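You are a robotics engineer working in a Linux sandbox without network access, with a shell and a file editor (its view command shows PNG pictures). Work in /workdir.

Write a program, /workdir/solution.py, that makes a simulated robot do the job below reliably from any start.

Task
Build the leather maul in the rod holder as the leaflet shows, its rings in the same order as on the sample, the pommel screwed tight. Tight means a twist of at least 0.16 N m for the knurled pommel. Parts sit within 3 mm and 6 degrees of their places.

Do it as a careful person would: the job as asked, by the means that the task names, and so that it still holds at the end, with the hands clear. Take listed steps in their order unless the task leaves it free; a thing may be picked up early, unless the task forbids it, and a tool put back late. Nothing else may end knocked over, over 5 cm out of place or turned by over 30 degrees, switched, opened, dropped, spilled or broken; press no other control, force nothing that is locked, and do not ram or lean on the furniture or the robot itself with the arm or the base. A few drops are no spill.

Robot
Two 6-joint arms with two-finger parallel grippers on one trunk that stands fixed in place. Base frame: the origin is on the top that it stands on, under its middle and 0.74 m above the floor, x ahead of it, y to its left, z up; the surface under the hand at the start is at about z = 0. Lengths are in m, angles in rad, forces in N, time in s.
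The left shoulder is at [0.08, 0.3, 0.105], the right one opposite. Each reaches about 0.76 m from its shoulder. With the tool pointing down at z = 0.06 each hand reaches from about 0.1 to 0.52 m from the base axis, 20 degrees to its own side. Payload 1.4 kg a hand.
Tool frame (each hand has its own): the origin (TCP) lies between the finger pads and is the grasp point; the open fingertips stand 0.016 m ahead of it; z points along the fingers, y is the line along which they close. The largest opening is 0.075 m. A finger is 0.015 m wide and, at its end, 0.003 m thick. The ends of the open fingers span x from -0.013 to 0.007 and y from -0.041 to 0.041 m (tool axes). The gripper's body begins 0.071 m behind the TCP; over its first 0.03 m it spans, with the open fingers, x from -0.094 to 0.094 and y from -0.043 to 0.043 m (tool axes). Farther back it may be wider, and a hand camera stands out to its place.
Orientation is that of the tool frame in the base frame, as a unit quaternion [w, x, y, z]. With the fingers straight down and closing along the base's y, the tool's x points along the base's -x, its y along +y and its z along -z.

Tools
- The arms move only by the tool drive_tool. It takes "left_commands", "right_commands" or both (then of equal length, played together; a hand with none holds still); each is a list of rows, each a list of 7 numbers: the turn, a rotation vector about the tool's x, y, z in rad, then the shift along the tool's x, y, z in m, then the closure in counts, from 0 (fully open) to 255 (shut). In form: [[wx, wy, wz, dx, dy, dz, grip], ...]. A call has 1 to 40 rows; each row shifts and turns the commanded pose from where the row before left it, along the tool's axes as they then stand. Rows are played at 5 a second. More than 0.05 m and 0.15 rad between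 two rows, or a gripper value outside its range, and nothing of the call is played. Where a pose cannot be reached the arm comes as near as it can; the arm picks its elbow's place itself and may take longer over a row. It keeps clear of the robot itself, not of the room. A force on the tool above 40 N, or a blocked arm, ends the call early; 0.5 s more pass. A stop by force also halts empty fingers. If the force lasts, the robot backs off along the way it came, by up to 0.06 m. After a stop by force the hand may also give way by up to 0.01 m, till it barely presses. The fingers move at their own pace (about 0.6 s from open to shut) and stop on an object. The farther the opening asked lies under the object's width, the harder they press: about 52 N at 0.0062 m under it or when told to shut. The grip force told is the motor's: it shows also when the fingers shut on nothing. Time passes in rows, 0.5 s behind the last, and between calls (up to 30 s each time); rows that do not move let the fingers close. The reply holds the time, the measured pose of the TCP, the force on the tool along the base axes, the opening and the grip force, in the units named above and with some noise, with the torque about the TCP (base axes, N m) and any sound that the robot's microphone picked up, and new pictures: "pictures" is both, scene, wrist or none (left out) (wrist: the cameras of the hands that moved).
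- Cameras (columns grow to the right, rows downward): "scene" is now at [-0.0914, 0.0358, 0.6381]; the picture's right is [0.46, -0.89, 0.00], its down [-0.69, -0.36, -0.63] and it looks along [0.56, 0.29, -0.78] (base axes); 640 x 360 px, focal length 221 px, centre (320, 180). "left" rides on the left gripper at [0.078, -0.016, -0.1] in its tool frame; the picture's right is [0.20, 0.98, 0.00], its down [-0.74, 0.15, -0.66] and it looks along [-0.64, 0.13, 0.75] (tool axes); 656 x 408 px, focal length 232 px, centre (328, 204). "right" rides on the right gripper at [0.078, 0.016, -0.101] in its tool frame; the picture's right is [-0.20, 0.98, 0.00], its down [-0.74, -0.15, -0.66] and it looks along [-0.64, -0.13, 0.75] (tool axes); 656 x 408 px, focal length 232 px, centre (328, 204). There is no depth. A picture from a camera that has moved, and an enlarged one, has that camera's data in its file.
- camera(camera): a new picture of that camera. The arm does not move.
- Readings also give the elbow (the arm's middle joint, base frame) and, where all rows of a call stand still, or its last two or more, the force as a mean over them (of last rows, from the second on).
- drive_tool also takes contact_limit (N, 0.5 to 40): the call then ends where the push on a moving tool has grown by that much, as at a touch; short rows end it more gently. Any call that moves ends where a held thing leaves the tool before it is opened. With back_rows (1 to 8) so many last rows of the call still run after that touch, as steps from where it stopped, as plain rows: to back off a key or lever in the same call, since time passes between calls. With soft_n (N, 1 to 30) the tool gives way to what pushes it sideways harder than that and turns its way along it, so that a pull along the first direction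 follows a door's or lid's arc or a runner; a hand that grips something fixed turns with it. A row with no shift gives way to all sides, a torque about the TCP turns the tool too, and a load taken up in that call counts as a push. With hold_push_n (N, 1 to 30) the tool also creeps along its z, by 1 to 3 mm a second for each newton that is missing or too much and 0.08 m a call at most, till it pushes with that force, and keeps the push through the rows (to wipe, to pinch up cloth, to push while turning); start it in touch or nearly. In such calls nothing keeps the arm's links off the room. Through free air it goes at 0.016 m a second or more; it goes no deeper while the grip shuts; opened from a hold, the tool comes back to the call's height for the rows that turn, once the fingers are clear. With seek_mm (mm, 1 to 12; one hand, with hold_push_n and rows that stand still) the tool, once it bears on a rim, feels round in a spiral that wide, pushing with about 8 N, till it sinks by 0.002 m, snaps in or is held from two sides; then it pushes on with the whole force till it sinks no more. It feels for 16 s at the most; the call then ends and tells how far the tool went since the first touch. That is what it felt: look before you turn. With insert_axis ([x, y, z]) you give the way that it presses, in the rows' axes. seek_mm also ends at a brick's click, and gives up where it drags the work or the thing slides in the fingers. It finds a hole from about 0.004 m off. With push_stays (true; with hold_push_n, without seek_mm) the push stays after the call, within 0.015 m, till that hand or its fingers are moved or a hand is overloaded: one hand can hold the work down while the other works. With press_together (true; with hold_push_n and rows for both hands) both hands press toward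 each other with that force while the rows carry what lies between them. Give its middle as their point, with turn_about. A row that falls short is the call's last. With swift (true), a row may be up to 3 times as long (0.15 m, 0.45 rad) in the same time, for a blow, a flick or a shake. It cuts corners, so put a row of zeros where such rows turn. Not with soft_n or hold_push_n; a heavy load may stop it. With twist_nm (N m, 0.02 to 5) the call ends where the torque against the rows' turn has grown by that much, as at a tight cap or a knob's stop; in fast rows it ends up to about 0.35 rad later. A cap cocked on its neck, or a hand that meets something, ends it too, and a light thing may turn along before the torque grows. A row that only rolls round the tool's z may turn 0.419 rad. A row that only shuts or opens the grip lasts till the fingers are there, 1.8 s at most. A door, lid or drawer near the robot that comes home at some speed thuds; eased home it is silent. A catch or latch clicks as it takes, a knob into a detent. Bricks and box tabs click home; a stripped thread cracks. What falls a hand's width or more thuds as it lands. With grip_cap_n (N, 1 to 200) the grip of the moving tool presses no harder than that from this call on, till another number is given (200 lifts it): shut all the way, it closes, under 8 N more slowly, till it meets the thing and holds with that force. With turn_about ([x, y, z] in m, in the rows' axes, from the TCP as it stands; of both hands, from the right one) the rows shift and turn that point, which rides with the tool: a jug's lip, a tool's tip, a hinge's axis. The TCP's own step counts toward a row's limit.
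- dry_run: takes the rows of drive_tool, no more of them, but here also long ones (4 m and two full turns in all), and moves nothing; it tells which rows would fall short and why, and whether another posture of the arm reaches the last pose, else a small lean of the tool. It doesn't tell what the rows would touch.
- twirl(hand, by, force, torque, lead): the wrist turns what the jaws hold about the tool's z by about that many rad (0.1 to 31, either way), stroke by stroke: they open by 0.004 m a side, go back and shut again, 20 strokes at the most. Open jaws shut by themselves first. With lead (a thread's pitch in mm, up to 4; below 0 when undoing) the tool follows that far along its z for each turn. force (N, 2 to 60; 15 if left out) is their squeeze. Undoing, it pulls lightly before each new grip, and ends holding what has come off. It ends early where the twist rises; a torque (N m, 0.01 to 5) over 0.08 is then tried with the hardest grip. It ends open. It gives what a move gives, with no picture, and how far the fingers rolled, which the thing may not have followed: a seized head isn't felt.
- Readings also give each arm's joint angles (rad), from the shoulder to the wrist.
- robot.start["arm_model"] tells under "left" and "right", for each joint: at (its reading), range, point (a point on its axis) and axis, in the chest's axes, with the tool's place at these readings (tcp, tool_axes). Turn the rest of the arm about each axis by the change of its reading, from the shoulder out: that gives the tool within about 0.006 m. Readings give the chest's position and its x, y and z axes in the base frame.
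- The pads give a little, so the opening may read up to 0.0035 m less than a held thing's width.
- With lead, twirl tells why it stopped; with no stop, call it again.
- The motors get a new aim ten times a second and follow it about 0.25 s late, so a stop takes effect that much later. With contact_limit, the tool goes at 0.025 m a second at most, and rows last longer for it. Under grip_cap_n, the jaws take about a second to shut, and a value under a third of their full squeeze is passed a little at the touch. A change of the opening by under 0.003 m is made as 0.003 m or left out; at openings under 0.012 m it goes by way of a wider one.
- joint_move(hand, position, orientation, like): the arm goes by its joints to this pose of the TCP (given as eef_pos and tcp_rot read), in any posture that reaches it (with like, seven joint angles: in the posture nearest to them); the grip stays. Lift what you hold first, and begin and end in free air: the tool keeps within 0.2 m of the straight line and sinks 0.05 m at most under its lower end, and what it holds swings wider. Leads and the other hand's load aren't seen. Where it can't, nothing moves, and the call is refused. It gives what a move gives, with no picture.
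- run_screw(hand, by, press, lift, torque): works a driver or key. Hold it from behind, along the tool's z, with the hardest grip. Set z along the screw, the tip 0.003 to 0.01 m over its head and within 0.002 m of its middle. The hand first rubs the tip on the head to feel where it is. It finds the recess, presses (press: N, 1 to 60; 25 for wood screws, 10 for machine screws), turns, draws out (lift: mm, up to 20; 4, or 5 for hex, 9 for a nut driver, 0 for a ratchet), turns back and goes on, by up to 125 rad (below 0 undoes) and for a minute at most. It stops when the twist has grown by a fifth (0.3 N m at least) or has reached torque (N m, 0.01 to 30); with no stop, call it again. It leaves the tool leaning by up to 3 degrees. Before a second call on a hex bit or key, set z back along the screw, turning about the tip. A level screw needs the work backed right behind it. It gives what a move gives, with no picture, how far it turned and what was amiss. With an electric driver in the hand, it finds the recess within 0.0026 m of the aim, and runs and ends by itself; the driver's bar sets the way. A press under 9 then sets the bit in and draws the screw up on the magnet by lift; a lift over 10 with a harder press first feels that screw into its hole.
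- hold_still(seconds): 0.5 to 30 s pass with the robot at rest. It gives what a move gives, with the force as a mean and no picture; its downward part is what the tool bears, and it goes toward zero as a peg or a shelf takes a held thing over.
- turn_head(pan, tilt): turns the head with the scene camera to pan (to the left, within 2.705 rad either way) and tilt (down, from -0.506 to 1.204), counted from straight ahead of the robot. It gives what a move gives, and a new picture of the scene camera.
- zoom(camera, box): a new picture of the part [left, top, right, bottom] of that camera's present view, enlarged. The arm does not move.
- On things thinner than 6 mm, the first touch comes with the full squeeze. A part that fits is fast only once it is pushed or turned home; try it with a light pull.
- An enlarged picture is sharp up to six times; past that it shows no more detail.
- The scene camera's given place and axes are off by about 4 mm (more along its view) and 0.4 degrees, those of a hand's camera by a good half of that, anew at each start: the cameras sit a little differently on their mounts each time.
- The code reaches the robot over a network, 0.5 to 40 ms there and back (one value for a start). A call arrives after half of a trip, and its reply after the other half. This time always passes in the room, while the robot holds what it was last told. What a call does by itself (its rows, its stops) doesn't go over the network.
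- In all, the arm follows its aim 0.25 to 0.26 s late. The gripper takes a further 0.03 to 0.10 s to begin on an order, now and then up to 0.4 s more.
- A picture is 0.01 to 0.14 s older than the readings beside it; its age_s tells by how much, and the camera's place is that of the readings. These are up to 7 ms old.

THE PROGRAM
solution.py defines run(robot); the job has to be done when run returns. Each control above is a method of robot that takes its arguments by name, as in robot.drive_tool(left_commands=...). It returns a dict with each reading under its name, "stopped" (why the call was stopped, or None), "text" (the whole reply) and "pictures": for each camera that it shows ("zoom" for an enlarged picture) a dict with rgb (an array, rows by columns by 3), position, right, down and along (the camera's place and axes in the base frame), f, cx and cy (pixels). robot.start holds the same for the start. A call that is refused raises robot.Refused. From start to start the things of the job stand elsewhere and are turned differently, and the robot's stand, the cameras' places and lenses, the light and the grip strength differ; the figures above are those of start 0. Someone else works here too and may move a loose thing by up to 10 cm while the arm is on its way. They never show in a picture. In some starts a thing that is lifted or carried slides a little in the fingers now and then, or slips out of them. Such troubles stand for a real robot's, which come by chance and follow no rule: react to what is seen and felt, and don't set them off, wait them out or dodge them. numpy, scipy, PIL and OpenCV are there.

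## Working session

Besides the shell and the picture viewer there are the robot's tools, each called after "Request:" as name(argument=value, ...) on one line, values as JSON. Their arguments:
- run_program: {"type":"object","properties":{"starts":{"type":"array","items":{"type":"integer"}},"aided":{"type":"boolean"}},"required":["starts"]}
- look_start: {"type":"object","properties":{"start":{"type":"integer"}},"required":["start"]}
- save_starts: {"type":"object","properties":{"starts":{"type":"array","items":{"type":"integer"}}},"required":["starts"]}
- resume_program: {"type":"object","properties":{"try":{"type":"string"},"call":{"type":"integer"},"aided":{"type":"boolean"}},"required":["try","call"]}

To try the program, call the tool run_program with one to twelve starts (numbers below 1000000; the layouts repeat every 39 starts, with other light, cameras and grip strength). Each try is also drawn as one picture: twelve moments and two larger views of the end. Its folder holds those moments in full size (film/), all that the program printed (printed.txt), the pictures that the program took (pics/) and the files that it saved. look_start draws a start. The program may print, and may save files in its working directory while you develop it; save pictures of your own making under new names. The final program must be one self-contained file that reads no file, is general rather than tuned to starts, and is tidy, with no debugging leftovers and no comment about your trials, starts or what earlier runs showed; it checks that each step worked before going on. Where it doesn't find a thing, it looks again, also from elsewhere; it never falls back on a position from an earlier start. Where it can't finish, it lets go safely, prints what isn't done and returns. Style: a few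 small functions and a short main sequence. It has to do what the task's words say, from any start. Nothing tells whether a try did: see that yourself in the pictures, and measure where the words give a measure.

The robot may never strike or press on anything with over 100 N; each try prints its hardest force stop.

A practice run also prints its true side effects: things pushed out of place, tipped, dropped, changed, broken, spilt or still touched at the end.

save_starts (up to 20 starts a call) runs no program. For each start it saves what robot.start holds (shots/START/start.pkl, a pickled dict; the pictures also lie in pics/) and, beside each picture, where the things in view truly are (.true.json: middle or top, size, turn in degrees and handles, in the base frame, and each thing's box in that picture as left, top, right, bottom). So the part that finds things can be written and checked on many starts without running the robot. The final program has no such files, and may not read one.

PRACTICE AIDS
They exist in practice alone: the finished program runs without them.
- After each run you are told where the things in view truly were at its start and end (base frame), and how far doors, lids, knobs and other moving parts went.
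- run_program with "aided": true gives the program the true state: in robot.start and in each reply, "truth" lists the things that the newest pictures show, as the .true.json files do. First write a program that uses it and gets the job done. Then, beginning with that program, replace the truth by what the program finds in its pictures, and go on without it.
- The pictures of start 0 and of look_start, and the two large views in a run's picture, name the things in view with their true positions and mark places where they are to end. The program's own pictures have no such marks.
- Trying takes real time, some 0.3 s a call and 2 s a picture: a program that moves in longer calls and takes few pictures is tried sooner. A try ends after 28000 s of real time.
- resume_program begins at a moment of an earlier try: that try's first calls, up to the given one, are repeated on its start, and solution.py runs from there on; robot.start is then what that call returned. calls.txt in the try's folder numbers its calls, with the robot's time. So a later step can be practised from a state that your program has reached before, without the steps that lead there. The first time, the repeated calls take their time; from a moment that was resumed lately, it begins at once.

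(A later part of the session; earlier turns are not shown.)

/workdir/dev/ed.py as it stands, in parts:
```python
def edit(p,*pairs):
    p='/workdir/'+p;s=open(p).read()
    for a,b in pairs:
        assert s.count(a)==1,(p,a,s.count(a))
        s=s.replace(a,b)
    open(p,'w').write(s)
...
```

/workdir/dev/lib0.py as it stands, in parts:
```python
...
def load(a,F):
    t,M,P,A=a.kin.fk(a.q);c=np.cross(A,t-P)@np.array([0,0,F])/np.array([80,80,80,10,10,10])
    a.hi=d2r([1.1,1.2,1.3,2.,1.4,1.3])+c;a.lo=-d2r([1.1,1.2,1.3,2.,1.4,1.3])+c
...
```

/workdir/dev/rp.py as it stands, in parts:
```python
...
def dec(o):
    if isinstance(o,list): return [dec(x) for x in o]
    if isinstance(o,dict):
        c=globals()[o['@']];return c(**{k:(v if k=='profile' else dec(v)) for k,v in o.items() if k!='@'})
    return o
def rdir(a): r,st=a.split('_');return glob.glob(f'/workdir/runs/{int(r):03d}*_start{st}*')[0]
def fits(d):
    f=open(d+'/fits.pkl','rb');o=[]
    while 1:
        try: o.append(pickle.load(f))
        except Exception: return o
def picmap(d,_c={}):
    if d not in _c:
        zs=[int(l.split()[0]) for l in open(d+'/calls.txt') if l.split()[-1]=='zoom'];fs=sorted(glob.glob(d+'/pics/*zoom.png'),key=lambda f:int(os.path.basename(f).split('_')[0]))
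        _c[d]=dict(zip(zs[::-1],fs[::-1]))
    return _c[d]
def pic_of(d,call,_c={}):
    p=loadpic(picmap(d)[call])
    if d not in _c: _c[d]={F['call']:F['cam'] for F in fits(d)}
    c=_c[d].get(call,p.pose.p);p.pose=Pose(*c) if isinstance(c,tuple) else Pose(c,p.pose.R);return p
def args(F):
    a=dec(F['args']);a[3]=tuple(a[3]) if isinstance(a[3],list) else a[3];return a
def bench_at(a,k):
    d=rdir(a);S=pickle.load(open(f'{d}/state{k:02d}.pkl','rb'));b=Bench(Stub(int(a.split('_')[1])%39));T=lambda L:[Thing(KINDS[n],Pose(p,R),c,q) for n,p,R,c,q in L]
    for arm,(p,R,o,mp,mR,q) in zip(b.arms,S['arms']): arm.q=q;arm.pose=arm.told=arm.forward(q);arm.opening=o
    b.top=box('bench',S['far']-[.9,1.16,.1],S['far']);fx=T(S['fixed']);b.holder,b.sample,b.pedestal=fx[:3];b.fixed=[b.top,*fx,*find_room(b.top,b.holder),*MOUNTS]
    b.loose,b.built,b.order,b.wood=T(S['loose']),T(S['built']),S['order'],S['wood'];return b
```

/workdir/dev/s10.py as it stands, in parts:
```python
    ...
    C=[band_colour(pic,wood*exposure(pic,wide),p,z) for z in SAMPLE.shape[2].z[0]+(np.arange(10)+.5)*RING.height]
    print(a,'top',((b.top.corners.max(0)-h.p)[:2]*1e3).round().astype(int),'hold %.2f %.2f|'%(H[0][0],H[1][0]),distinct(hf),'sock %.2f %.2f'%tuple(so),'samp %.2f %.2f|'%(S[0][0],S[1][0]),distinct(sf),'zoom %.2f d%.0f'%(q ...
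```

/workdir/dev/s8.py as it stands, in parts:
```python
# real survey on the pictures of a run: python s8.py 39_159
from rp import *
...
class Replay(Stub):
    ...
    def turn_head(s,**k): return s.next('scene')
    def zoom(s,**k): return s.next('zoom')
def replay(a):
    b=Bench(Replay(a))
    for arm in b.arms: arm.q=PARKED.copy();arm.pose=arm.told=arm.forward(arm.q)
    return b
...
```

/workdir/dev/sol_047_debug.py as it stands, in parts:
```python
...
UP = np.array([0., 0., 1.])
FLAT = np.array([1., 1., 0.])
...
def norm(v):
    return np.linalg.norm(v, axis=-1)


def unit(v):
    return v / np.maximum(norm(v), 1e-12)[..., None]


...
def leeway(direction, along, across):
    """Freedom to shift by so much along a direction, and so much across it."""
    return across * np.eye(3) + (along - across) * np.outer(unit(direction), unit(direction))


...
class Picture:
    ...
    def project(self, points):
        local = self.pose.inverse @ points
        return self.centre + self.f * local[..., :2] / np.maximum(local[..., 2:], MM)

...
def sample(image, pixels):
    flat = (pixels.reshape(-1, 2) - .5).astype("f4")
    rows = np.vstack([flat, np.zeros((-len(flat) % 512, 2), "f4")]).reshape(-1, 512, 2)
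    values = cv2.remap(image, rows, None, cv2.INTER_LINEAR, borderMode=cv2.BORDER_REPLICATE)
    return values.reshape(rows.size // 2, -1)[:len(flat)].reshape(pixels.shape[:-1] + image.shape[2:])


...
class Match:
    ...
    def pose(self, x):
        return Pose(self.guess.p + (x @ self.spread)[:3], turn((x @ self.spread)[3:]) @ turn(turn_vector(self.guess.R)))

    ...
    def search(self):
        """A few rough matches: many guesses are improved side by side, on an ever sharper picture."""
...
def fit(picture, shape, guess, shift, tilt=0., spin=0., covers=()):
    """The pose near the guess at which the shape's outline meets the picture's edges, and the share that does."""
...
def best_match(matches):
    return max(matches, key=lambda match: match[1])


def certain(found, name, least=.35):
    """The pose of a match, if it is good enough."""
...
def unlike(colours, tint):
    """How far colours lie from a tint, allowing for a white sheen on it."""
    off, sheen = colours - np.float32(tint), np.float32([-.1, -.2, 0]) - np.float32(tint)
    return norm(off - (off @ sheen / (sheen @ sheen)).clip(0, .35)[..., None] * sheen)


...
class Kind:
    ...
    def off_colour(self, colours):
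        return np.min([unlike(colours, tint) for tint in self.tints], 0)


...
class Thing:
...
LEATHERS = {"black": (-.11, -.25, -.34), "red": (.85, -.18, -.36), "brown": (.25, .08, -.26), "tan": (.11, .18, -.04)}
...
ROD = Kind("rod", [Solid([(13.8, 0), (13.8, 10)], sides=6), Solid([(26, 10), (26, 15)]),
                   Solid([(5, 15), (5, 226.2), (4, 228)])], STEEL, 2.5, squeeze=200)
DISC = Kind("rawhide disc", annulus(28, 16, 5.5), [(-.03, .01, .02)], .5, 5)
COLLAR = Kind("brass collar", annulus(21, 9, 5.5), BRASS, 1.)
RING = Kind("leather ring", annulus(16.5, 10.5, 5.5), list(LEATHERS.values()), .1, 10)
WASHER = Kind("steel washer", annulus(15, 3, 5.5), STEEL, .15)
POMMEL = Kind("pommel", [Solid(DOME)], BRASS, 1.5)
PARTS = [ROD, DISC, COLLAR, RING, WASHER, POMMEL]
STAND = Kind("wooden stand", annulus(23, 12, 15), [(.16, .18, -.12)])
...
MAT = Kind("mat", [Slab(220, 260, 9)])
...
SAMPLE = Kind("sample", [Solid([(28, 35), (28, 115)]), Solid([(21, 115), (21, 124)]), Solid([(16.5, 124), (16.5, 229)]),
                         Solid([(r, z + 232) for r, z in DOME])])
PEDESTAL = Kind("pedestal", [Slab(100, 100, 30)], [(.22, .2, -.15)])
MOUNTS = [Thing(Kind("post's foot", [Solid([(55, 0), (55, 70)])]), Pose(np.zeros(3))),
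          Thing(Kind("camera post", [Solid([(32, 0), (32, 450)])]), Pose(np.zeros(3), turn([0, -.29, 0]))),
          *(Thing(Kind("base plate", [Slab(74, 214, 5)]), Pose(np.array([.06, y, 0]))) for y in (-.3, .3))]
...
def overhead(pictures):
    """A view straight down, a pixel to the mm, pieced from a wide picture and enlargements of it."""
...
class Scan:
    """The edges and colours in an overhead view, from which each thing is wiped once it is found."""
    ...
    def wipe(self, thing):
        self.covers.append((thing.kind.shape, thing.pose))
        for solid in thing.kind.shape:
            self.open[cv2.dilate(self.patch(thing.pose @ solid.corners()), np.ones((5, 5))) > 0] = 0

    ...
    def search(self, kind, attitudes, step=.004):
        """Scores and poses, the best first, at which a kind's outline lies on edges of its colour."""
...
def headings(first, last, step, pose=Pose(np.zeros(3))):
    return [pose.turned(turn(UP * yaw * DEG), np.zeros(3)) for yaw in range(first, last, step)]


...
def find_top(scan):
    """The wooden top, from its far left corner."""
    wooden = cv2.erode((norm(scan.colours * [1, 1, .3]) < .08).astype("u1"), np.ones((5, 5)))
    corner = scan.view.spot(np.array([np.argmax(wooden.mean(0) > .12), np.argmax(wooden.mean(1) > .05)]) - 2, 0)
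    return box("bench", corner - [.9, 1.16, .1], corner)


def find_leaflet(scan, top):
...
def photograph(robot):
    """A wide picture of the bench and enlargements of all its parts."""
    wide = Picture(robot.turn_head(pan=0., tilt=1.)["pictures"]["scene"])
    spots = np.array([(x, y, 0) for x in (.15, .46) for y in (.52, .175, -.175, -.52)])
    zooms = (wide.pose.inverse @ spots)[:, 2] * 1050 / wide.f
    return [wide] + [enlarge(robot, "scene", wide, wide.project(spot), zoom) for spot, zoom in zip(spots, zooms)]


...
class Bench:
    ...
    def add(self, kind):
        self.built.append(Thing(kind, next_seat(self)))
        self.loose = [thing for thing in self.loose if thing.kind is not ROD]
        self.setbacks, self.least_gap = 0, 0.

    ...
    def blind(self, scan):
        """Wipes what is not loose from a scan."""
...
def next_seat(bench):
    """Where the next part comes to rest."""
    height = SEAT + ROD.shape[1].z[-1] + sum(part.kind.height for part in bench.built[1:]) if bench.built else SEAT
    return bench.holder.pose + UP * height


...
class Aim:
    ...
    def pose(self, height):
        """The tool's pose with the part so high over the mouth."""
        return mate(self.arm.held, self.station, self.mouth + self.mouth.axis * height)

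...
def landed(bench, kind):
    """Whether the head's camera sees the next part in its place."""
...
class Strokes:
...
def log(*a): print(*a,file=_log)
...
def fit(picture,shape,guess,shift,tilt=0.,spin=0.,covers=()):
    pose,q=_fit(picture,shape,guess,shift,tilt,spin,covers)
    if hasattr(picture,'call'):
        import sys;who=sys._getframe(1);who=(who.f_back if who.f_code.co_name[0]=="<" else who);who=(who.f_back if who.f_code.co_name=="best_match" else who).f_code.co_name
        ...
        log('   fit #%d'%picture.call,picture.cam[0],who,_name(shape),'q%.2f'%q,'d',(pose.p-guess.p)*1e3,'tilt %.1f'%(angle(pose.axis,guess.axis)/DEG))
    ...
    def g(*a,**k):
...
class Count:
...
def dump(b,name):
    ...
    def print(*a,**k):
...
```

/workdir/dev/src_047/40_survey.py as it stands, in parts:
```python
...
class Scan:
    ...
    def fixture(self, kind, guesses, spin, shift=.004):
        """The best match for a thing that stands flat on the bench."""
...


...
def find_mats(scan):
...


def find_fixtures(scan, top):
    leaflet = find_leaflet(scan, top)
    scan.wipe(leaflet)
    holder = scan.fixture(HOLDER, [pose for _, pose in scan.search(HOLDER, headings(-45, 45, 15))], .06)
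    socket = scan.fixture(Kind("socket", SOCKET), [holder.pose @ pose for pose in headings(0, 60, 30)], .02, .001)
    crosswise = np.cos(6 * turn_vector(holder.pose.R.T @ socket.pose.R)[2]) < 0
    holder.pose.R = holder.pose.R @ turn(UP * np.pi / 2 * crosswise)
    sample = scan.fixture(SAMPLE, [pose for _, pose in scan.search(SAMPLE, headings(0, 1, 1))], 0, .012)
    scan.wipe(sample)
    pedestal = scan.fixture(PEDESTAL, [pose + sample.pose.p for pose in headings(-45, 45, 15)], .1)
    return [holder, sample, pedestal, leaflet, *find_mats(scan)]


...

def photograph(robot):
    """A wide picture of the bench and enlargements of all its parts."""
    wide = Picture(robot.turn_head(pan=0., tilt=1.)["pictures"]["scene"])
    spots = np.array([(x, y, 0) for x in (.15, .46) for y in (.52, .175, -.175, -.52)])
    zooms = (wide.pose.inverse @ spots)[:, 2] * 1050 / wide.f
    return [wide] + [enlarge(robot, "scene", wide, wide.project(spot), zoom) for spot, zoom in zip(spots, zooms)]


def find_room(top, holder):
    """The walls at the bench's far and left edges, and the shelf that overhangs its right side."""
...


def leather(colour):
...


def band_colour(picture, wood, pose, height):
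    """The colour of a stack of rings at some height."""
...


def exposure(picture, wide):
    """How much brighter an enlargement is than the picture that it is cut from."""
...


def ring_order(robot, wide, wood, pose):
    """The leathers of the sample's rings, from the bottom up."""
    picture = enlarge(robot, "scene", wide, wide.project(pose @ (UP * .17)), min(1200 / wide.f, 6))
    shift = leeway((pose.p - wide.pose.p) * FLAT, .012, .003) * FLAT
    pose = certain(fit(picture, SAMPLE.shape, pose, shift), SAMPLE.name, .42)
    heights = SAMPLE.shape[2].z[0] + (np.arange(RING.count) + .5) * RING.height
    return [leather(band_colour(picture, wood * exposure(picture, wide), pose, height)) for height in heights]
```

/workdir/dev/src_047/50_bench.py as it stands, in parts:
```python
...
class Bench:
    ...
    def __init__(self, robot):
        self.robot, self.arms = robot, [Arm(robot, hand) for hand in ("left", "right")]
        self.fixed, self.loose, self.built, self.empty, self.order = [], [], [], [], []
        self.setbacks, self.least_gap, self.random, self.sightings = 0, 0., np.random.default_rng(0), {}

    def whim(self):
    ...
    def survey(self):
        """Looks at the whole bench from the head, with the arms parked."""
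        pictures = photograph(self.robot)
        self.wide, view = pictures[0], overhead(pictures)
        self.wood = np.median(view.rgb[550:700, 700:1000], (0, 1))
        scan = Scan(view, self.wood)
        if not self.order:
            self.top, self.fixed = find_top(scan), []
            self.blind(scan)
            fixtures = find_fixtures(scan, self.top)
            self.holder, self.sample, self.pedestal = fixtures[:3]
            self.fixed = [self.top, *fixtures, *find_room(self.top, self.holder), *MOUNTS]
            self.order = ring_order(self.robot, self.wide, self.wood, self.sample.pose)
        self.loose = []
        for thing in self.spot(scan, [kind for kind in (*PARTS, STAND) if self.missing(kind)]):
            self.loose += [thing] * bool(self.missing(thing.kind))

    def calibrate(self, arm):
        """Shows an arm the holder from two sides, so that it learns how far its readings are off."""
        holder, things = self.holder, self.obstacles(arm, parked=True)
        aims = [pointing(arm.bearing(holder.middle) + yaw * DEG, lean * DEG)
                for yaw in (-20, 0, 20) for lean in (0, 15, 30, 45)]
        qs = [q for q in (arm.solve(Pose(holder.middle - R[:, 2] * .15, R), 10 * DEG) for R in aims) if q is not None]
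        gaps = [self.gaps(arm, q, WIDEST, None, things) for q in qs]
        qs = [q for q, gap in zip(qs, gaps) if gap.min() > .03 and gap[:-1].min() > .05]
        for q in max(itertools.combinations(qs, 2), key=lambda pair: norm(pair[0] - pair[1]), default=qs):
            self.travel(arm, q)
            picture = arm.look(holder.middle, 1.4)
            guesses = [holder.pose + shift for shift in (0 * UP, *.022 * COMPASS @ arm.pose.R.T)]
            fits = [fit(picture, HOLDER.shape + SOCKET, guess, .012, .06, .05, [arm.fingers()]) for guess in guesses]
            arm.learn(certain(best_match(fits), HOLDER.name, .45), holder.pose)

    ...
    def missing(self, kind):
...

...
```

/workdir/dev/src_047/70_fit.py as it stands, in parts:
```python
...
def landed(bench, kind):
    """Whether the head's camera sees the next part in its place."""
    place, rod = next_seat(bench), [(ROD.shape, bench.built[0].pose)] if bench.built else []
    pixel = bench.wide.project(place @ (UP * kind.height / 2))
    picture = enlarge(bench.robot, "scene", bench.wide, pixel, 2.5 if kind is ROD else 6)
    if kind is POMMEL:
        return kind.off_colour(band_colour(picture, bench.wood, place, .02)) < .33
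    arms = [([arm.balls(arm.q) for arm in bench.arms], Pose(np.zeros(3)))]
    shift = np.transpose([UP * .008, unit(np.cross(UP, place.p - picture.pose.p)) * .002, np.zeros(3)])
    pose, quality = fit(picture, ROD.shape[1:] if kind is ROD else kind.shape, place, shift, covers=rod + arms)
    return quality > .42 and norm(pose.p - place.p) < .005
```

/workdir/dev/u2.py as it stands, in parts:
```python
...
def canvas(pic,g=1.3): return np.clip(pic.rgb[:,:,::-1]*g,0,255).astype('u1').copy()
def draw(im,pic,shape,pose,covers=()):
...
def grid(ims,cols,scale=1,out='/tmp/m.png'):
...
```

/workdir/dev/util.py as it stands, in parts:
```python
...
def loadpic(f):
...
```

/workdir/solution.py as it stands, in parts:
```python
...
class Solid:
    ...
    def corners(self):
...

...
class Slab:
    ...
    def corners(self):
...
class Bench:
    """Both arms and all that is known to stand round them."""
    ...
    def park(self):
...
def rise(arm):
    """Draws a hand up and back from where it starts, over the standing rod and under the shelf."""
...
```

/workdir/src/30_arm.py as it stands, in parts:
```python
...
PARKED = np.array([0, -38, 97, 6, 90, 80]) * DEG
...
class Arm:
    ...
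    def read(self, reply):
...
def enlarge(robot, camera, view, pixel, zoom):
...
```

```bash
cd /workdir/dev; cat > s11.py <<'E'
# lowest accepted qualities by who/name in debug runs
import glob,re,collections,numpy as np,sys
Q=collections.defaultdict(list)
for f in sorted(glob.glob('/workdir/runs/04[1567]*/log.txt')):
    n=f.split('start')[1].split('/')[0];L=open(f).read().split('\n');G=collections.defaultdict(list)
    for i,l in enumerate(L):
        m=re.match(r'   fit #(\d+) (\w) (\w+) (\S+) q([\d.]+) d \[([^\]]*)\]',l)
        if not m: continue
        c,cam,who,name,q,d=m.groups();q=float(q)
        if who=='landed': Q['landed',name,L[i+1].split()[-1]].append((q,n,c,round(float(np.linalg.norm(np.array(d.split(),float))),1)))
        else: G[c,who,name].append(q)
    for (c,who,name),qs in G.items(): Q[who,name,''].append((max(qs) if who!='from_side' else min(qs),n,c))
for k in sorted(Q):
    v=sorted(Q[k],reverse=k[2]=='False');print(*k,len(v),'med %.2f'%v[len(v)//2][0],' '.join('%.2f@%s#%s'%x[:3]+(' d%s'%x[3] if len(x)>3 else '') for x in v[:4]))
E
python s11.py
cat > s12.py <<'E'
from s8 import *
for a in sys.argv[1:]:
    b=replay(a);P=photograph(b.robot);wide=P[0];view=overhead(P);wood=np.median(view.rgb[550:700,700:1000],(0,1));scan=Scan(view,wood)
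    b.top=find_top(scan);b.blind(scan);scan.wipe(find_leaflet(scan,b.top));g=scan.search(SAMPLE,headings(0,1,1))[0][1]
    pic=Picture(b.robot.zoom()['pictures']['zoom']);ray=unit((g.p-wide.pose.p)*FLAT);sh=leeway(ray,.012,.003)*FLAT
    p,q=fit(pic,SAMPLE.shape,g,sh);o=['%.2f d%.0f'%(q,norm(p.p-g.p)*1e3)]
    for k in(-.036,-.018,.018,.036): r,qq=fit(pic,SAMPLE.shape,p+ray*k,leeway(ray,.003,.002)*FLAT);o.append('| %.0f: %.2f'%((r.p-p.p)@ray*1e3,qq))
    for k in(-.04,-.02,.02,.04): r,qq=fit(pic,SAMPLE.shape,p+ray*k,sh);o.append('/ %.0f: %.2f'%((r.p-p.p)@ray*1e3,qq))
    print(a,*o,flush=True)
E
python s12.py 46_229 47_241 45_216 47_269 47_270 49_1001 46_228 49_1000
```

```text
best_match collar  20 med 0.80 0.02@226#288 0.66@217#262 0.69@212#217 0.73@210#283
best_match disc  85 med 0.76 0.11@221#177 0.14@210#190 0.51@217#223 0.60@221#260
best_match pommel  19 med 0.69 0.56@210#744 0.60@210#722 0.62@225#842 0.67@206#876
best_match ring  183 med 0.75 0.12@213#557 0.63@210#418 0.66@210#515 0.66@213#418
best_match rod  22 med 0.71 0.51@213#28 0.55@221#28 0.57@221#26 0.60@226#60
best_match washer  18 med 0.63 0.57@226#800 0.58@213#697 0.60@210#689 0.61@212#689
calibrate holder  128 med 0.75 0.61@269#21 0.62@226#21 0.62@229#21 0.64@212#21
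from_side collar  121 med 0.62 0.27@228#236 0.29@226#406 0.29@229#270 0.32@226#411
from_side disc  593 med 0.63 0.26@229#240 0.26@229#247 0.27@226#254 0.29@226#267
from_side pommel  127 med 0.59 0.33@195#804 0.34@200#888 0.35@216#923 0.35@270#823
from_side ring  1209 med 0.60 0.30@226#688 0.31@226#681 0.32@212#293 0.32@226#702
from_side tip  2182 med 0.63 0.00@217#776 0.29@217#774 0.31@228#719 0.35@206#888
from_side washer  132 med 0.51 0.29@226#820 0.29@229#640 0.31@226#830 0.32@217#776
landed collar False 4 med 0.21 0.22@226#336 d8.8 0.22@226#311 d8.7 0.21@226#291 d8.7 0.18@200#334 d9.3
landed collar True 32 med 0.76 0.59@229#293 d2.0 0.61@219#240 d2.1 0.63@195#313 d1.2 0.64@216#481 d1.5
landed disc False 8 med 0.60 0.71@269#171 d14.5 0.68@210#193 d16.3 0.68@210#143 d16.4 0.67@221#181 d14.9
landed disc True 160 med 0.66 0.44@219#182 d0.5 0.44@229#254 d1.5 0.45@219#119 d0.7 0.46@219#153 d0.7
landed ring False 15 med 0.70 0.77@217#519 d9.9 0.76@217#486 d9.9 0.76@206#671 d6.4 0.74@232#435 d9.9
landed ring True 320 med 0.69 0.48@219#619 d2.7 0.48@229#549 d1.2 0.50@229#396 d1.3 0.50@229#619 d0.9
landed rod False 8 med 0.24 0.34@218#61 d15.1 0.33@200#100 d15.0 0.25@226#25 d15.2 0.25@216#163 d14.2
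landed rod True 32 med 0.66 0.55@221#113 d1.0 0.56@270#100 d1.7 0.59@223#56 d0.7 0.60@244#81 d0.9
landed washer False 2 med 0.26 0.39@217#787 d1.9 0.26@220#728 d1.6
landed washer True 32 med 0.67 0.54@225#838 d1.7 0.54@229#659 d1.3 0.57@219#648 d1.8 0.58@224#699 d0.6
locate collar  54 med 0.80 0.65@250#305 0.65@256#238 0.71@200#347 0.73@219#217
locate disc  266 med 0.76 0.06@224#69 0.08@229#89 0.59@200#148 0.60@256#166
locate pommel  76 med 0.70 0.54@227#831 0.55@270#813 0.58@269#754 0.59@232#736
locate ring  533 med 0.75 0.07@195#347 0.07@227#616 0.34@232#432 0.54@227#458
locate rod  84 med 0.70 0.21@270#50 0.47@270#28 0.50@220#27 0.50@233#27
locate washer  50 med 0.65 0.56@227#796 0.57@219#621 0.59@219#623 0.59@228#689
look ?  2226 med 0.50 0.27@222#923 0.28@215#929 0.28@269#983 0.29@227#865
look holder  243 med 0.58 0.35@216#151 0.40@216#130 0.40@269#80 0.41@269#72
look pommel  2226 med 0.54 0.36@220#820 0.37@222#803 0.38@220#822 0.39@265#901
look tip  2182 med 0.80 0.38@223#745 0.39@220#805 0.40@223#760 0.43@214#751
ring_order sample  32 med 0.67 0.46@229#14 0.50@241#14 0.52@216#14 0.55@221#14
see_held collar  160 med 0.86 0.78@206#321 0.79@206#326 0.79@206#330 0.80@206#317
see_held disc  774 med 0.78 0.66@224#258 0.68@256#209 0.69@219#74 0.70@200#158
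see_held pommel  149 med 0.66 0.56@216#932 0.57@214#751 0.57@216#939 0.57@229#709
see_held ring  1609 med 0.80 0.67@217#458 0.68@212#650 0.69@217#432 0.70@200#607
see_held rod  426 med 0.68 0.29@200#88 0.41@216#130 0.44@216#104 0.44@216#122
see_held washer  167 med 0.81 0.62@217#880 0.68@218#830 0.69@195#761 0.70@214#731
46_229 0.46 d19 | -31: 0.29 | -4: 0.43 | 14: 0.36 | 33: 0.31 / -0: 0.46 / -0: 0.46 / 0: 0.46 / 0: 0.46
47_241 0.50 d3 | -30: 0.27 | -4: 0.46 | 21: 0.36 | 33: 0.32 / -3: 0.44 / -0: 0.50 / 0: 0.50 / -0: 0.50
45_216 0.52 d4 | -30: 0.27 | -4: 0.48 | 21: 0.34 | 34: 0.30 / -0: 0.52 / -0: 0.52 / -0: 0.52 / 0: 0.52
47_269 0.56 d4 | -30: 0.29 | -4: 0.49 | 16: 0.35 | 36: 0.28 / -0: 0.56 / -0: 0.56 / 0: 0.56 / 0: 0.56
47_270 0.60 d2 | -26: 0.31 | -0: 0.61 | 16: 0.34 | 37: 0.22 / -0: 0.60 / -0: 0.60 / -0: 0.60 / 0: 0.60
49_1001 0.65 d2 | -24: 0.45 | -0: 0.65 | 0: 0.65 | 36: 0.23 / -0: 0.65 / 0: 0.65 / 0: 0.65 / 0: 0.65
46_228 0.70 d2 | -27: 0.38 | -0: 0.70 | 15: 0.32 | 35: 0.22 / -0: 0.70 / -0: 0.70 / -0: 0.70 / -0: 0.70
49_1000 0.71 d0 | -25: 0.35 | -0: 0.71 | 13: 0.37 | 37: 0.24 / -0: 0.71 / 0: 0.71 / 0: 0.71 / 0: 0.71
```

```bash
cd /workdir/dev; cat > s13.py <<'E'
# landed: positives, and negatives made from the picture of the step before
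from rp import *
import re,collections
R=collections.defaultdict(list)
for d in sorted(glob.glob('/workdir/runs/04[567]_*')):
    n=d.split('start')[1];ok={int(m) for m in re.findall(r'landed #(\d+) True',open(d+'/log.txt').read())}
    FS=[F for F in fits(d) if F['who']=='landed' and F['call'] in ok]
    for k,F in enumerate(FS):
        A=args(F);p=dec(F['pose']);R[F['name'],k if k<2 or k==7 else '','pos'].append((F['q'],(p.p-A[1].p)[2]*1e3,n,k))
        if k:
            pose,q=fit(pic_of(d,FS[k-1]['call']),*A[:5],args(FS[k-1])[5][-1:]+A[5][:-1]);R[F['name'],k if k<2 or k==7 else '','neg'].append((q,(pose.p-A[1].p)[2]*1e3,n,k))
pickle.dump(R,open('/tmp/landed.pkl','wb'))
for k in sorted(R,key=str):
    v=np.array([x[:2] for x in R[k]]);near=v[abs(v[:,1])<5]
    print(*k,len(v),'q %.2f..%.2f'%(v[:,0].min(),v[:,0].max()),'dz %.1f..%.1f'%(v[:,1].min(),v[:,1].max()),'| near:',len(near),np.sort(near[:,0])[-4:] if k[2]=='neg' else np.sort(near[:,0])[:4])
E
time python s13.py; grep -A3 -B6 "landed #671" ../runs/041_start206/log.txt | cut -c1-150; grep -h "landed" ../runs/041_start206/log.txt | grep fit | awk '{printf "%s ", $0}' | grep -o "q[0-9.]* d \[[^]]*\]" | tr -s ' ' | awk '{printf "%s %s; ",$1,$NF}'
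```

```text
collar  neg 24 q 0.14..0.21 dz -14.3..-6.7 | near: 0 []
collar  pos 24 q 0.59..0.82 dz -1.0..2.0 | near: 24 [0.59 0.61 0.63 0.64]
disc  neg 96 q 0.45..0.85 dz -16.4..-13.5 | near: 0 []
disc  pos 96 q 0.44..0.77 dz -0.7..2.3 | near: 96 [0.44 0.44 0.45 0.46]
disc 1 neg 24 q 0.00..0.59 dz -13.8..0.0 | near: 7 [0. 0. 0. 0.]
disc 1 pos 24 q 0.53..0.85 dz -0.3..2.5 | near: 24 [0.53 0.55 0.57 0.66]
ring  neg 216 q 0.48..0.82 dz -12.6..-6.8 | near: 0 []
ring  pos 216 q 0.48..0.82 dz -2.4..3.7 | near: 216 [0.48 0.48 0.5  0.5 ]
ring 7 neg 24 q 0.20..0.28 dz -25.5..-5.2 | near: 0 []
ring 7 pos 24 q 0.51..0.72 dz -0.7..2.2 | near: 24 [0.51 0.57 0.6  0.6 ]
rod 0 pos 24 q 0.56..0.83 dz -2.0..3.7 | near: 24 [0.56 0.59 0.6  0.6 ]
washer  neg 24 q 0.27..0.39 dz -3.7..2.2 | near: 24 [0.37 0.38 0.38 0.39]
washer  pos 24 q 0.54..0.72 dz -2.0..4.0 | near: 24 [0.54 0.57 0.58 0.6 ]
  press #666 [ 419.38 -308.08   11.73]
  jaws #667 0.059
  glide #668 [ 3.3  -0.55  3.94] [-0.7, 0.8, -1.5] [0.01, -0.04, 0.0]
  travel #669 left [323.27 247.53 572.8 ] [-2.77  1.5   3.99]
  travel #670 right [ 327.1  -262.92  569.87] [ 2.   -2.92 -1.09]
   fit #671 s landed ring q0.76 d [-0.26  1.03 -6.28] tilt 0.0
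  landed #671 False
  survey #680 ['black', 'red', 'black', 'brown', 'tan', 'tan', 'brown', 'black', 'red', 'black'] 
    red [ 220 -315    0] 0.84; black [ 427 -303    0] 0.82; black [ 130 -128    0] 0.70; washer [393 253  19] 0.70; pommel [220 -65   9] 0.62; stand [
STEP 14 leather ring black #680 sim 743 real 981
q0.64 3.87]; q0.81 1.85]; q0.73 2.21]; q0.68 3.09]; q0.64 2.31]; q0.64 3.55]; q0.77 2.34]; q0.68 2.88]; q0.80 3.19]; q0.69 3.12]; q0.75 4.12]; q0.77 ]; q0.67 3.82]; q0.75 4.21]; q0.76 -6.28]; q0.66 3.63]; q0.66 -6.87]; q0.77 4.19]; q0.68 3.36]; q0.72 3.32]; 
real	0m50.597s
user	0m48.017s
sys	0m1.657s
```

```bash
cd /workdir/dev; python - <<'E'
from ed import *
edit('src/40_survey.py',
('''def find_fixtures(scan, top):
    leaflet = find_leaflet(scan, top)
    scan.wipe(leaflet)
    holder = scan''','''def find_holder(scan):
    holder = scan'''),
('''    sample = scan.fixture(SAMPLE, [pose for _, pose in scan.search(SAMPLE, headings(0, 1, 1))], 0, .012)
    scan.wipe(sample)
    pedestal = scan.fixture(PEDESTAL, [pose + sample.pose.p for pose in headings(-45, 45, 15)], .1)
    return [holder, sample, pedestal, leaflet, *find_mats(scan)]
''','''    return holder


def find_sample(robot, wide, scan):
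    """The sample and a close picture of it; each place where it may stand is enlarged."""
    matches = []
    for _, guess in scan.search(SAMPLE, headings(0, 1, 1))[:3]:
        picture = enlarge(robot, "scene", wide, wide.project(guess @ (UP * .17)), min(1200 / wide.f, 6))
        pose, quality = fit(picture, SAMPLE.shape, guess, leeway((guess.p - wide.pose.p) * FLAT, .012, .003) * FLAT)
        matches.append(((Thing(SAMPLE, pose), picture), quality))
    return certain(best_match(matches), SAMPLE.name, .33)
'''),
('''def photograph(robot):
    """A wide picture of the bench and enlargements of all its parts."""
    wide = Picture(robot.turn_head(pan=0., tilt=1.)["pictures"]["scene"])
''','''def photograph(robot, pan, tilt):
    """A wide picture of the bench and enlargements of all its parts."""
    wide = Picture(robot.turn_head(pan=pan, tilt=tilt)["pictures"]["scene"])
'''),
('''def ring_order(robot, wide, wood, pose):
    """The leathers of the sample's rings, from the bottom up."""
    picture = enlarge(robot, "scene", wide, wide.project(pose @ (UP * .17)), min(1200 / wide.f, 6))
    shift = leeway((pose.p - wide.pose.p) * FLAT, .012, .003) * FLAT
    pose = certain(fit(picture, SAMPLE.shape, pose, shift), SAMPLE.name, .42)
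    heights = SAMPLE.shape[2].z[0] + (np.arange(RING.count) + .5) * RING.height
    return [leather(band_colour(picture, wood * exposure(picture, wide), pose, height)) for height in heights]
''','''def ring_order(picture, wood, pose):
    """The leathers of the sample's rings, from the bottom up."""
    heights = SAMPLE.shape[2].z[0] + (np.arange(RING.count) + .5) * RING.height
    return [leather(band_colour(picture, wood, pose, height)) for height in heights]
'''))
edit('src/50_bench.py',
('''        """Looks at the whole bench from the head, with the arms parked."""
        pictures = photograph(self.robot)
''','''        """Looks at the whole bench with the arms parked; after repeated setbacks, with the head turned otherwise."""
        pan, tilt = self.random.uniform([-.2, .9], [.2, 1.]).tolist() if self.setbacks > 1 else (0., 1.)
        pictures = photograph(self.robot, pan, tilt)
'''),
('''            self.top, self.fixed = find_top(scan), []
            self.blind(scan)
            fixtures = find_fixtures(scan, self.top)
            self.holder, self.sample, self.pedestal = fixtures[:3]
            self.fixed = [self.top, *fixtures, *find_room(self.top, self.holder), *MOUNTS]
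            self.order = ring_order(self.robot, self.wide, self.wood, self.sample.pose)
''','''            self.find_fixtures(scan)
'''),
('''    def calibrate(self, arm):
''','''    def find_fixtures(self, scan):
        """Finds all that stays where it is, and reads the order of the rings from the sample."""
        self.top = find_top(scan)
        self.blind(scan)
        leaflet = find_leaflet(scan, self.top)
        scan.wipe(leaflet)
        self.holder = find_holder(scan)
        self.sample, picture = find_sample(self.robot, self.wide, scan)
        scan.wipe(self.sample)
        self.pedestal = scan.fixture(PEDESTAL, [pose + self.sample.pose.p for pose in headings(-45, 45, 15)], .1)
        self.fixed = [self.top, self.holder, self.sample, self.pedestal, leaflet, *find_mats(scan),
                      *find_room(self.top, self.holder), *MOUNTS]
        self.order = ring_order(picture, self.wood * exposure(picture, self.wide), self.sample.pose)

    def calibrate(self, arm):
'''),
('''        self.setbacks, self.least_gap, self.random, self.sightings = 0, 0., np.random.default_rng(0), {}
''','''        self.setbacks, self.least_gap, self.random = 0, 0., np.random.default_rng(0)
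        self.sightings, self.squint = {}, np.zeros(3)
'''))
edit('src/70_fit.py',
('''    """Whether the head's camera sees the next part in its place."""
    place, rod = next_seat(bench), [(ROD.shape, bench.built[0].pose)] if bench.built else []
''','''    """Whether the head's camera sees the next part in its place, allowing for how far off it saw those below."""
    place = next_seat(bench) + bench.squint
    rod = [(ROD.shape, bench.built[0].pose + bench.squint)] if bench.built else []
'''),
('''    return quality > .42 and norm(pose.p - place.p) < .005
''','''    there = quality > (.45 if kind is WASHER else .33) and norm(pose.p - place.p) < .006
    bench.squint += there * (pose.p - place.p) / 2
    return there
'''))
E
cat > s14.py <<'E'
# whole survey on saved pictures (the sample's close picture is reused for the likeliest place only)
from s8 import *
import collections
def margin(c): d=sorted(float(unlike(c,t)) for t in LEATHERS.values());return d[1]-d[0]
for a in sys.argv[1:]:
    b=replay(a);r=b.robot;r.files=r.files[:10]+[r.files[9]]*2
    try: b.survey()
    except Trouble as t: print(a,t);continue
    R=[t for t in b.loose if t.kind is RING];n=collections.Counter(t.kind.name.split()[-1][:3] for t in b.loose)
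    print(a,''.join(c[-1] for c in b.order),(b.sample.pose.p[:2]*1e3).round(),'ped %.2f mats'%b.pedestal.quality,*['%.2f'%t.quality for t in b.fixed if t.kind is MAT],'missing',[k.name for k in PARTS if b.missing(k)],'K%d R%d B%d T%d'%tuple(sum(leather(t.colour)==c for t in R) for c in LEATHERS),'m%.2f'%min(margin(t.colour) for t in R),'minq %.2f'%min(t.quality for t in b.loose if t.kind is not STAND),flush=True)
E
L=$(ls -d ../runs/04[5679]_* | sed 's/.*runs\/0//; s/_start/_/'); export OMP_NUM_THREADS=1; time (echo $L | xargs -n 8 -P 1 python s14.py 2>&1 | sort)
```

```text
45_214 kdknnnnkdk [558. 383.] ped 0.59 mats 0.70 0.70 missing [] K4 R2 B2 T2 m0.21 minq 0.70
45_215 kdknnnnkdk [559. 506.] ped 0.60 mats 0.58 0.73 missing [] K4 R2 B2 T2 m0.19 minq 0.68
45_216 kdknnnnkdk [570. 455.] ped 0.57 mats 0.52 0.75 missing [] K4 R2 B2 T2 m0.17 minq 0.56
45_218 kdknnnnkdk [600. 506.] ped 0.60 mats 0.59 0.78 missing [] K4 R2 B2 T2 m0.18 minq 0.56
45_219 kdknnnnkdk [612. 473.] ped 0.57 mats 0.43 0.45 missing [] K4 R2 B2 T2 m0.22 minq 0.67
45_220 kdknnnnkdk [596. 372.] ped 0.54 mats 0.62 0.51 missing [] K4 R2 B2 T2 m0.21 minq 0.47
45_222 kdknnnnkdk [561. 420.] ped 0.51 mats 0.57 0.68 missing [] K4 R2 B2 T2 m0.19 minq 0.57
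45_223 kdknnnnkdk [585. 324.] ped 0.51 mats 0.69 0.55 missing [] K4 R2 B2 T2 m0.19 minq 0.58
46_195 kdknnnnkdk [540. 523.] ped 0.73 mats 0.40 0.48 missing [] K4 R2 B2 T2 m0.20 minq 0.64
46_200 kdknnnnkdk [567. 530.] ped 0.62 mats 0.49 0.57 missing [] K4 R2 B2 T2 m0.20 minq 0.69
46_224 kdknnnnkdk [615. 170.] ped 0.65 mats 0.61 0.43 missing [] K4 R2 B2 T2 m0.20 minq 0.61
46_227 kdknnnnkdk [569. 521.] ped 0.62 mats 0.48 0.46 missing [] K4 R2 B2 T2 m0.21 minq 0.55
46_228 kdknnnnkdk [601. 465.] ped 0.51 mats 0.61 0.58 missing [] K4 R2 B2 T2 m0.14 minq 0.62
46_229 kdknnnnkdk [540. 492.] ped 0.55 mats 0.53 0.54 missing [] K4 R2 B2 T2 m0.14 minq 0.55
46_232 kdknnnnkdk [564. 446.] ped 0.63 mats 0.52 0.55 missing [] K4 R2 B2 T2 m0.21 minq 0.66
46_233 kdknnnnkdk [591. 411.] ped 0.58 mats 0.76 0.80 missing [] K4 R2 B2 T2 m0.19 minq 0.61
47_237 kdknnnnkdk [598. 422.] ped 0.61 mats 0.63 0.64 missing [] K4 R2 B2 T2 m0.19 minq 0.59
47_241 kdknnnnkdk [588. 401.] ped 0.51 mats 0.56 0.57 missing [] K4 R2 B2 T2 m0.17 minq 0.58
47_244 kdknnnnkdk [563. 464.] ped 0.65 mats 0.55 0.76 missing [] K4 R2 B2 T2 m0.18 minq 0.52
47_250 kdknnnnkdk [546. 504.] ped 0.66 mats 0.54 0.71 missing [] K4 R2 B2 T2 m0.21 minq 0.62
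47_256 kdknnnnkdk [588. 225.] ped 0.66 mats 0.60 0.60 missing [] K4 R2 B2 T2 m0.18 minq 0.54
47_265 kdknnnnkdk [573. 518.] ped 0.60 mats 0.54 0.68 missing ['brass collar'] K4 R2 B2 T2 m0.19 minq 0.63
47_269 kdknnnnkdk [564. 503.] ped 0.49 mats 0.52 0.67 missing [] K4 R2 B2 T2 m0.19 minq 0.53
47_270 kdknnnnkdk [508. 485.] ped 0.53 mats 0.53 0.61 missing ['rawhide disc'] K4 R2 B2 T2 m0.16 minq 0.63
49_1000 kdknnnnkdk [582. 360.] ped 0.56 mats 0.72 0.72 missing [] K4 R2 B2 T2 m0.19 minq 0.57
49_1001 kdknnnnkdk [587. 446.] ped 0.57 mats 0.37 0.51 missing [] K4 R2 B2 T2 m0.19 minq 0.56
49_1002 kdknnnnkdk [556. 427.] ped 0.49 mats 0.56 0.61 missing [] K4 R2 B2 T2 m0.23 minq 0.55
49_1003 kdknnnnkdk [574. 327.] ped 0.50 mats 0.55 0.59 missing [] K4 R2 B2 T2 m0.20 minq 0.53
49_1004 kdknnnnkdk [607. 173.] ped 0.66 mats 0.80 0.53 missing [] K4 R2 B2 T2 m0.21 minq 0.64
49_1005 kdknnnnkdk [574. 124.] ped 0.65 mats 0.81 0.63 missing ['leather ring'] K3 R2 B2 T2 m0.20 minq 0.66
49_1006 kdknnnnkdk [582. 526.] ped 0.65 mats 0.58 0.46 missing ['brass collar'] K4 R2 B2 T2 m0.20 minq 0.65
49_1007 kdknnnnkdk [558. 513.] ped 0.60 mats 0.59 0.63 missing [] K4 R2 B2 T2 m0.18 minq 0.50
real	7m59.329s
user	7m56.728s
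sys	0m5.996s
```

```bash
cd /workdir/dev; cat > s15.py <<'E'
# landed() as it is, on saved pictures: the step's own (must be True) and the step's before (must be False)
from rp import *
import re,u2
for d in sorted(glob.glob('/workdir/runs/04[567]_*')):
    n=d.split('start')[1];a=d.split('/')[-1][1:3]+'_'+n;ok=[int(m) for m in re.findall(r'landed #(\d+) True',open(d+'/log.txt').read())][:19]
    b=bench_at(a,0);b.built=[];S=pickle.load(open(d+'/state00.pkl','rb'));b.wide=Picture(dict(S['wide'],rgb=np.zeros((360,640,3),'u1')))
    for arm in b.arms: arm.q=PARKED.copy()
    o='';ex=[]
    for k,kind in enumerate([ROD]+[DISC]*5+[COLLAR]+[RING]*10+[WASHER,POMMEL]):
        for c,want in([(ok[k-1],False)] if k>1 else [])+[(ok[k],True)]:
            pic=loadpic(picmap(d)[c]);u2.enlarge=lambda *a:pic
            if bool(landed(b,kind))!=want: o+=' WRONG %d %s'%(k,want)
            if kind is POMMEL:
                W=sorted(glob.glob(d+'/pics/*scene.png'));w=loadpic([f for f in W if int(os.path.basename(f).split('_')[0])<int(os.path.basename(pic.file).split('_')[0])][-1])
                ex+=['%.2f/%.2f'%tuple(kind.off_colour(band_colour(pic,b.wood*e,next_seat(b)+b.squint,.02)) for e in(1,exposure(pic,w)))]
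        b.add(kind)
    print(a,'squint',b.squint*1e3,'pommel neg,pos',*ex,o,flush=True)
E
python s15.py
```

```text
45_214 squint [ 0.08 -0.28 -0.78] pommel neg,pos 0.49/0.49 0.16/0.14 
45_215 squint [-0.44  0.77 -0.44] pommel neg,pos 0.50/0.48 0.18/0.14 
45_216 squint [-0.43  1.13 -0.09] pommel neg,pos 0.50/0.50 0.19/0.16 
45_218 squint [ 0.17 -0.32  1.36] pommel neg,pos 0.50/0.49 0.18/0.15  WRONG 0 True
45_219 squint [ 0.19 -0.46  2.08] pommel neg,pos 0.47/0.47 0.20/0.16 
45_220 squint [ 0.24 -1.55  0.36] pommel neg,pos 0.48/0.48 0.19/0.15 
45_222 squint [-0.35  0.92 -1.96] pommel neg,pos 0.50/0.49 0.19/0.16 
45_223 squint [ 0.06 -0.42  0.81] pommel neg,pos 0.49/0.48 0.19/0.16 
46_195 squint [ 0.42 -0.69  3.55] pommel neg,pos 0.49/0.48 0.17/0.12 
46_200 squint [-0.22  0.38  0.65] pommel neg,pos 0.50/0.49 0.19/0.16 
46_224 squint [0.21 0.59 0.15] pommel neg,pos 0.48/0.49 0.18/0.15 
46_227 squint [ 0.09 -0.18  2.08] pommel neg,pos 0.48/0.47 0.17/0.13 
46_228 squint [ 0.43 -1.09 -0.05] pommel neg,pos 0.50/0.50 0.19/0.16 
46_229 squint [ 0.64 -1.25  0.68] pommel neg,pos 0.48/0.48 0.16/0.13 
46_232 squint [-0.8   2.13  1.12] pommel neg,pos 0.50/0.50 0.18/0.15 
46_233 squint [-0.17  0.68  0.11] pommel neg,pos 0.49/0.48 0.19/0.15 
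47_237 squint [ 0.22 -0.77  1.2 ] pommel neg,pos 0.50/0.49 0.17/0.14 
47_241 squint [-0.37  1.42 -1.42] pommel neg,pos 0.50/0.49 0.16/0.13 
47_244 squint [-0.46  1.19  0.61] pommel neg,pos 0.51/0.53 0.15/0.10 
47_250 squint [-0.51  0.87 -0.17] pommel neg,pos 0.50/0.48 0.19/0.17 
47_256 squint [ 0.01  0.07 -1.42] pommel neg,pos 0.50/0.47 0.17/0.15 
47_265 squint [-0.23  0.44 -0.69] pommel neg,pos 0.48/0.48 0.23/0.19 
47_269 squint [-0.61  1.19  0.12] pommel neg,pos 0.50/0.50 0.18/0.15  WRONG 0 True
47_270 squint [-0.68  1.16  0.96] pommel neg,pos 0.48/0.48 0.19/0.15 
```

```bash
cd /workdir/dev; grep -h -B1 "landed #" ../runs/045_start218/log.txt | head -9; grep -h -B1 "landed #" ../runs/047_start269/log.txt | head -6; cat > s16.py <<'E'
from rp import *
import re,u2
ims=[];f0=u2.fit
for a in('45_218','47_269','47_270','46_229'):
    d=rdir(a);c=int(re.findall(r'landed #(\d+) True',open(d+'/log.txt').read())[0]);b=bench_at(a,0);b.built=[];S=pickle.load(open(d+'/state00.pkl','rb'));b.wide=Picture(dict(S['wide'],rgb=np.zeros((360,640,3),'u1')))
    for arm in b.arms: arm.q=PARKED.copy()
    pic=loadpic(picmap(d)[c]);u2.enlarge=lambda *a:pic
    def f(*A,**k):
        p,q=f0(*A,**k);print(a,c,q,(p.p-A[2].p)*1e3);ims.append(draw(canvas(pic),pic,A[1],p,k['covers']));return p,q
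    u2.fit=f;print(landed(b,ROD))
grid(ims,2,1)
E
python s16.py
```

```text
   fit #61 s landed rod q0.34 d [  2.73  -5.25 -13.86] tilt 0.0
  landed #61 False
--
   fit #139 s landed rod q0.61 d [ 0.19 -0.36  1.31] tilt 0.0
  landed #139 True
--
   fit #170 s landed disc q0.82 d [ 0.31 -0.59  1.  ] tilt 0.0
  landed #170 True
--
   fit #46 s landed rod q0.23 d [  1.63  -3.21 -13.74] tilt 0.0
  landed #46 False
--
   fit #87 s landed rod q0.71 d [-0.83  1.63 -0.45] tilt 0.0
  landed #87 True
--
45_218 139 0.29840101654451867 [ 0.19 -0.36  1.29]
False
47_269 87 0.9454967417359379 [-0.4 -0.3  3.2]Traceback (most recent call last):
  File "/workdir/dev/s16.py", line 5, in <module>
    d=rdir(a);c=int(re.findall(r'landed #(\d+) True',open(d+'/log.txt').read())[0]);b=bench_at(a,0);b.built=[];S=pickle.load(open(d+'/state00.pkl','rb'));b.wide=Picture(dict(S['wide'],rgb=np.zeros((360,640,3),'u1')))
                                                                                      ~~~~~~~~^^^^^
  File "/workdir/dev/rp.py", line 25, in bench_at
    d=rdir(a);S=pickle.load(open(f'{d}/state{k:02d}.pkl','rb'));b=Bench(Stub(int(a.split('_')[1])%39));T=lambda L:[Thing(KINDS[n],Pose(p,R),c,q) for n,p,R,c,q in L]
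                                                                  ~~~~~^^^^^^^^^^^^^^^^^^^^^^^^^^^^^^^
  File "/workdir/src/50_bench.py", line 12, in __init__
    self.robot, self.arms = robot, [Arm(robot, hand) for hand in ("left", "right")]
                                    ~~~^^^^^^^^^^^^^
  File "/workdir/src/30_arm.py", line 34, in __init__
    fingers, quality = fit(self.view, [Fingers(self.width)], self.pose, .003)
                       ~~~^^^^^^^^^^^^^^^^^^^^^^^^^^^^^^^^^^^^^^^^^^^^^^^^^^^
  File "/workdir/dev/s16.py", line 9, in f
    p,q=f0(*A,**k);print(a,c,q,(p.p-A[2].p)*1e3);ims.append(draw(canvas(pic),pic,A[1],p,k['covers']));return p,q
                                                                                        ~^^^^^^^^^^
KeyError: 'covers'
```

View /tmp/m.png

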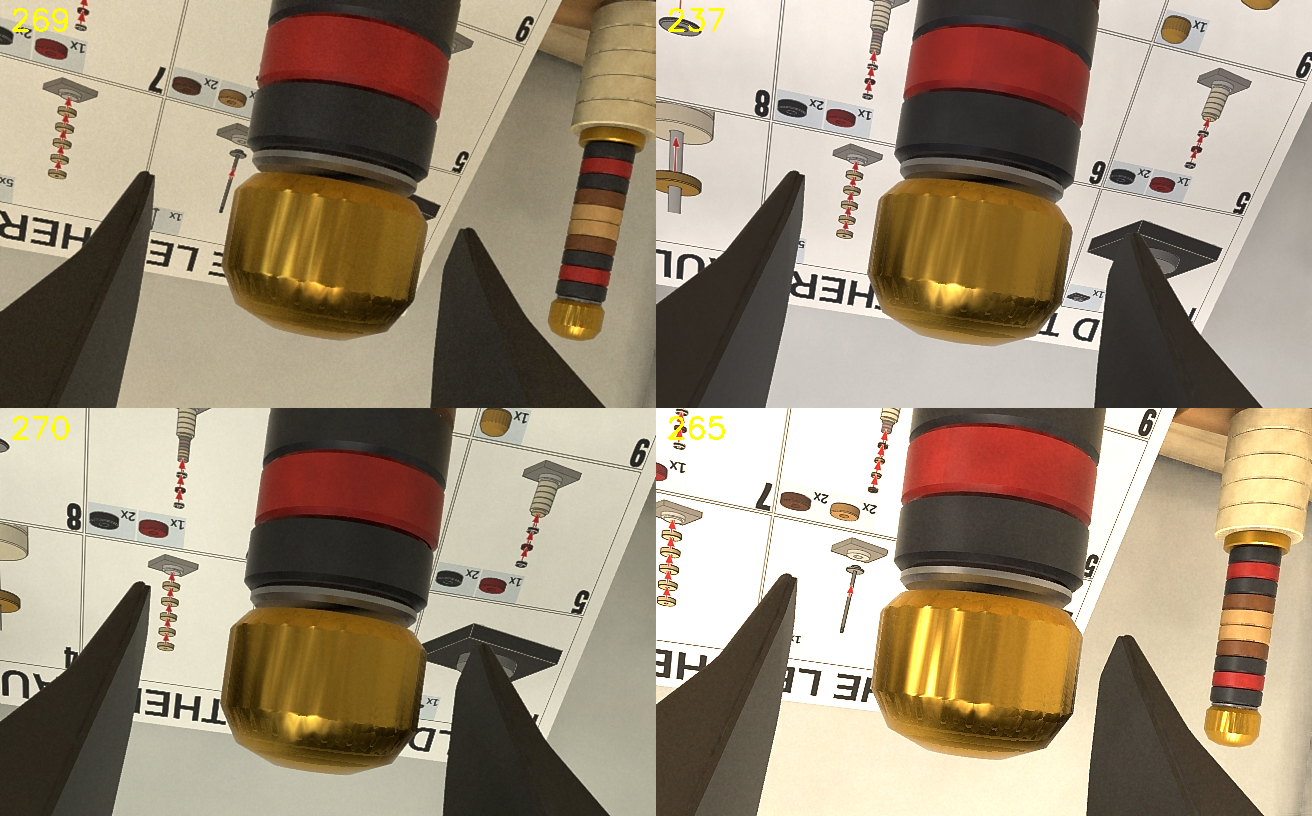

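```bash
cd /workdir; cat > dev/sv.py <<'E'

def run(robot):
    b=Bench(robot)
    for arm in b.arms: rise(arm)
    b.park();T=[(-.2,.9),(.2,1.),(.2,.9),(-.2,1.)];real=photograph
    for pose in [None]+T:
        b.order=[]
        if pose: globals()['photograph']=lambda r,p,t:real(r,*pose)
        try: b.survey()
        except Trouble as t: print(pose,t);continue
        print(pose,'f%d'%b.wide.f,''.join(c[-1] for c in b.order),*[(t.pose.p[:2]*1e3).round().astype(int) for t in(b.holder,b.sample)],(b.top.corners.max(0)[:2]*1e3).round().astype(int),len(b.fixed),[k.name for k in PARTS if b.missing(k)])
    globals()['photograph']=real;b.setbacks=2;b.survey();print(len(b.loose),landed(b,ROD))
E
cat src/*.py dev/sv.py > solution.py; python -m py_compile solution.py
```

```text
(no output)
```

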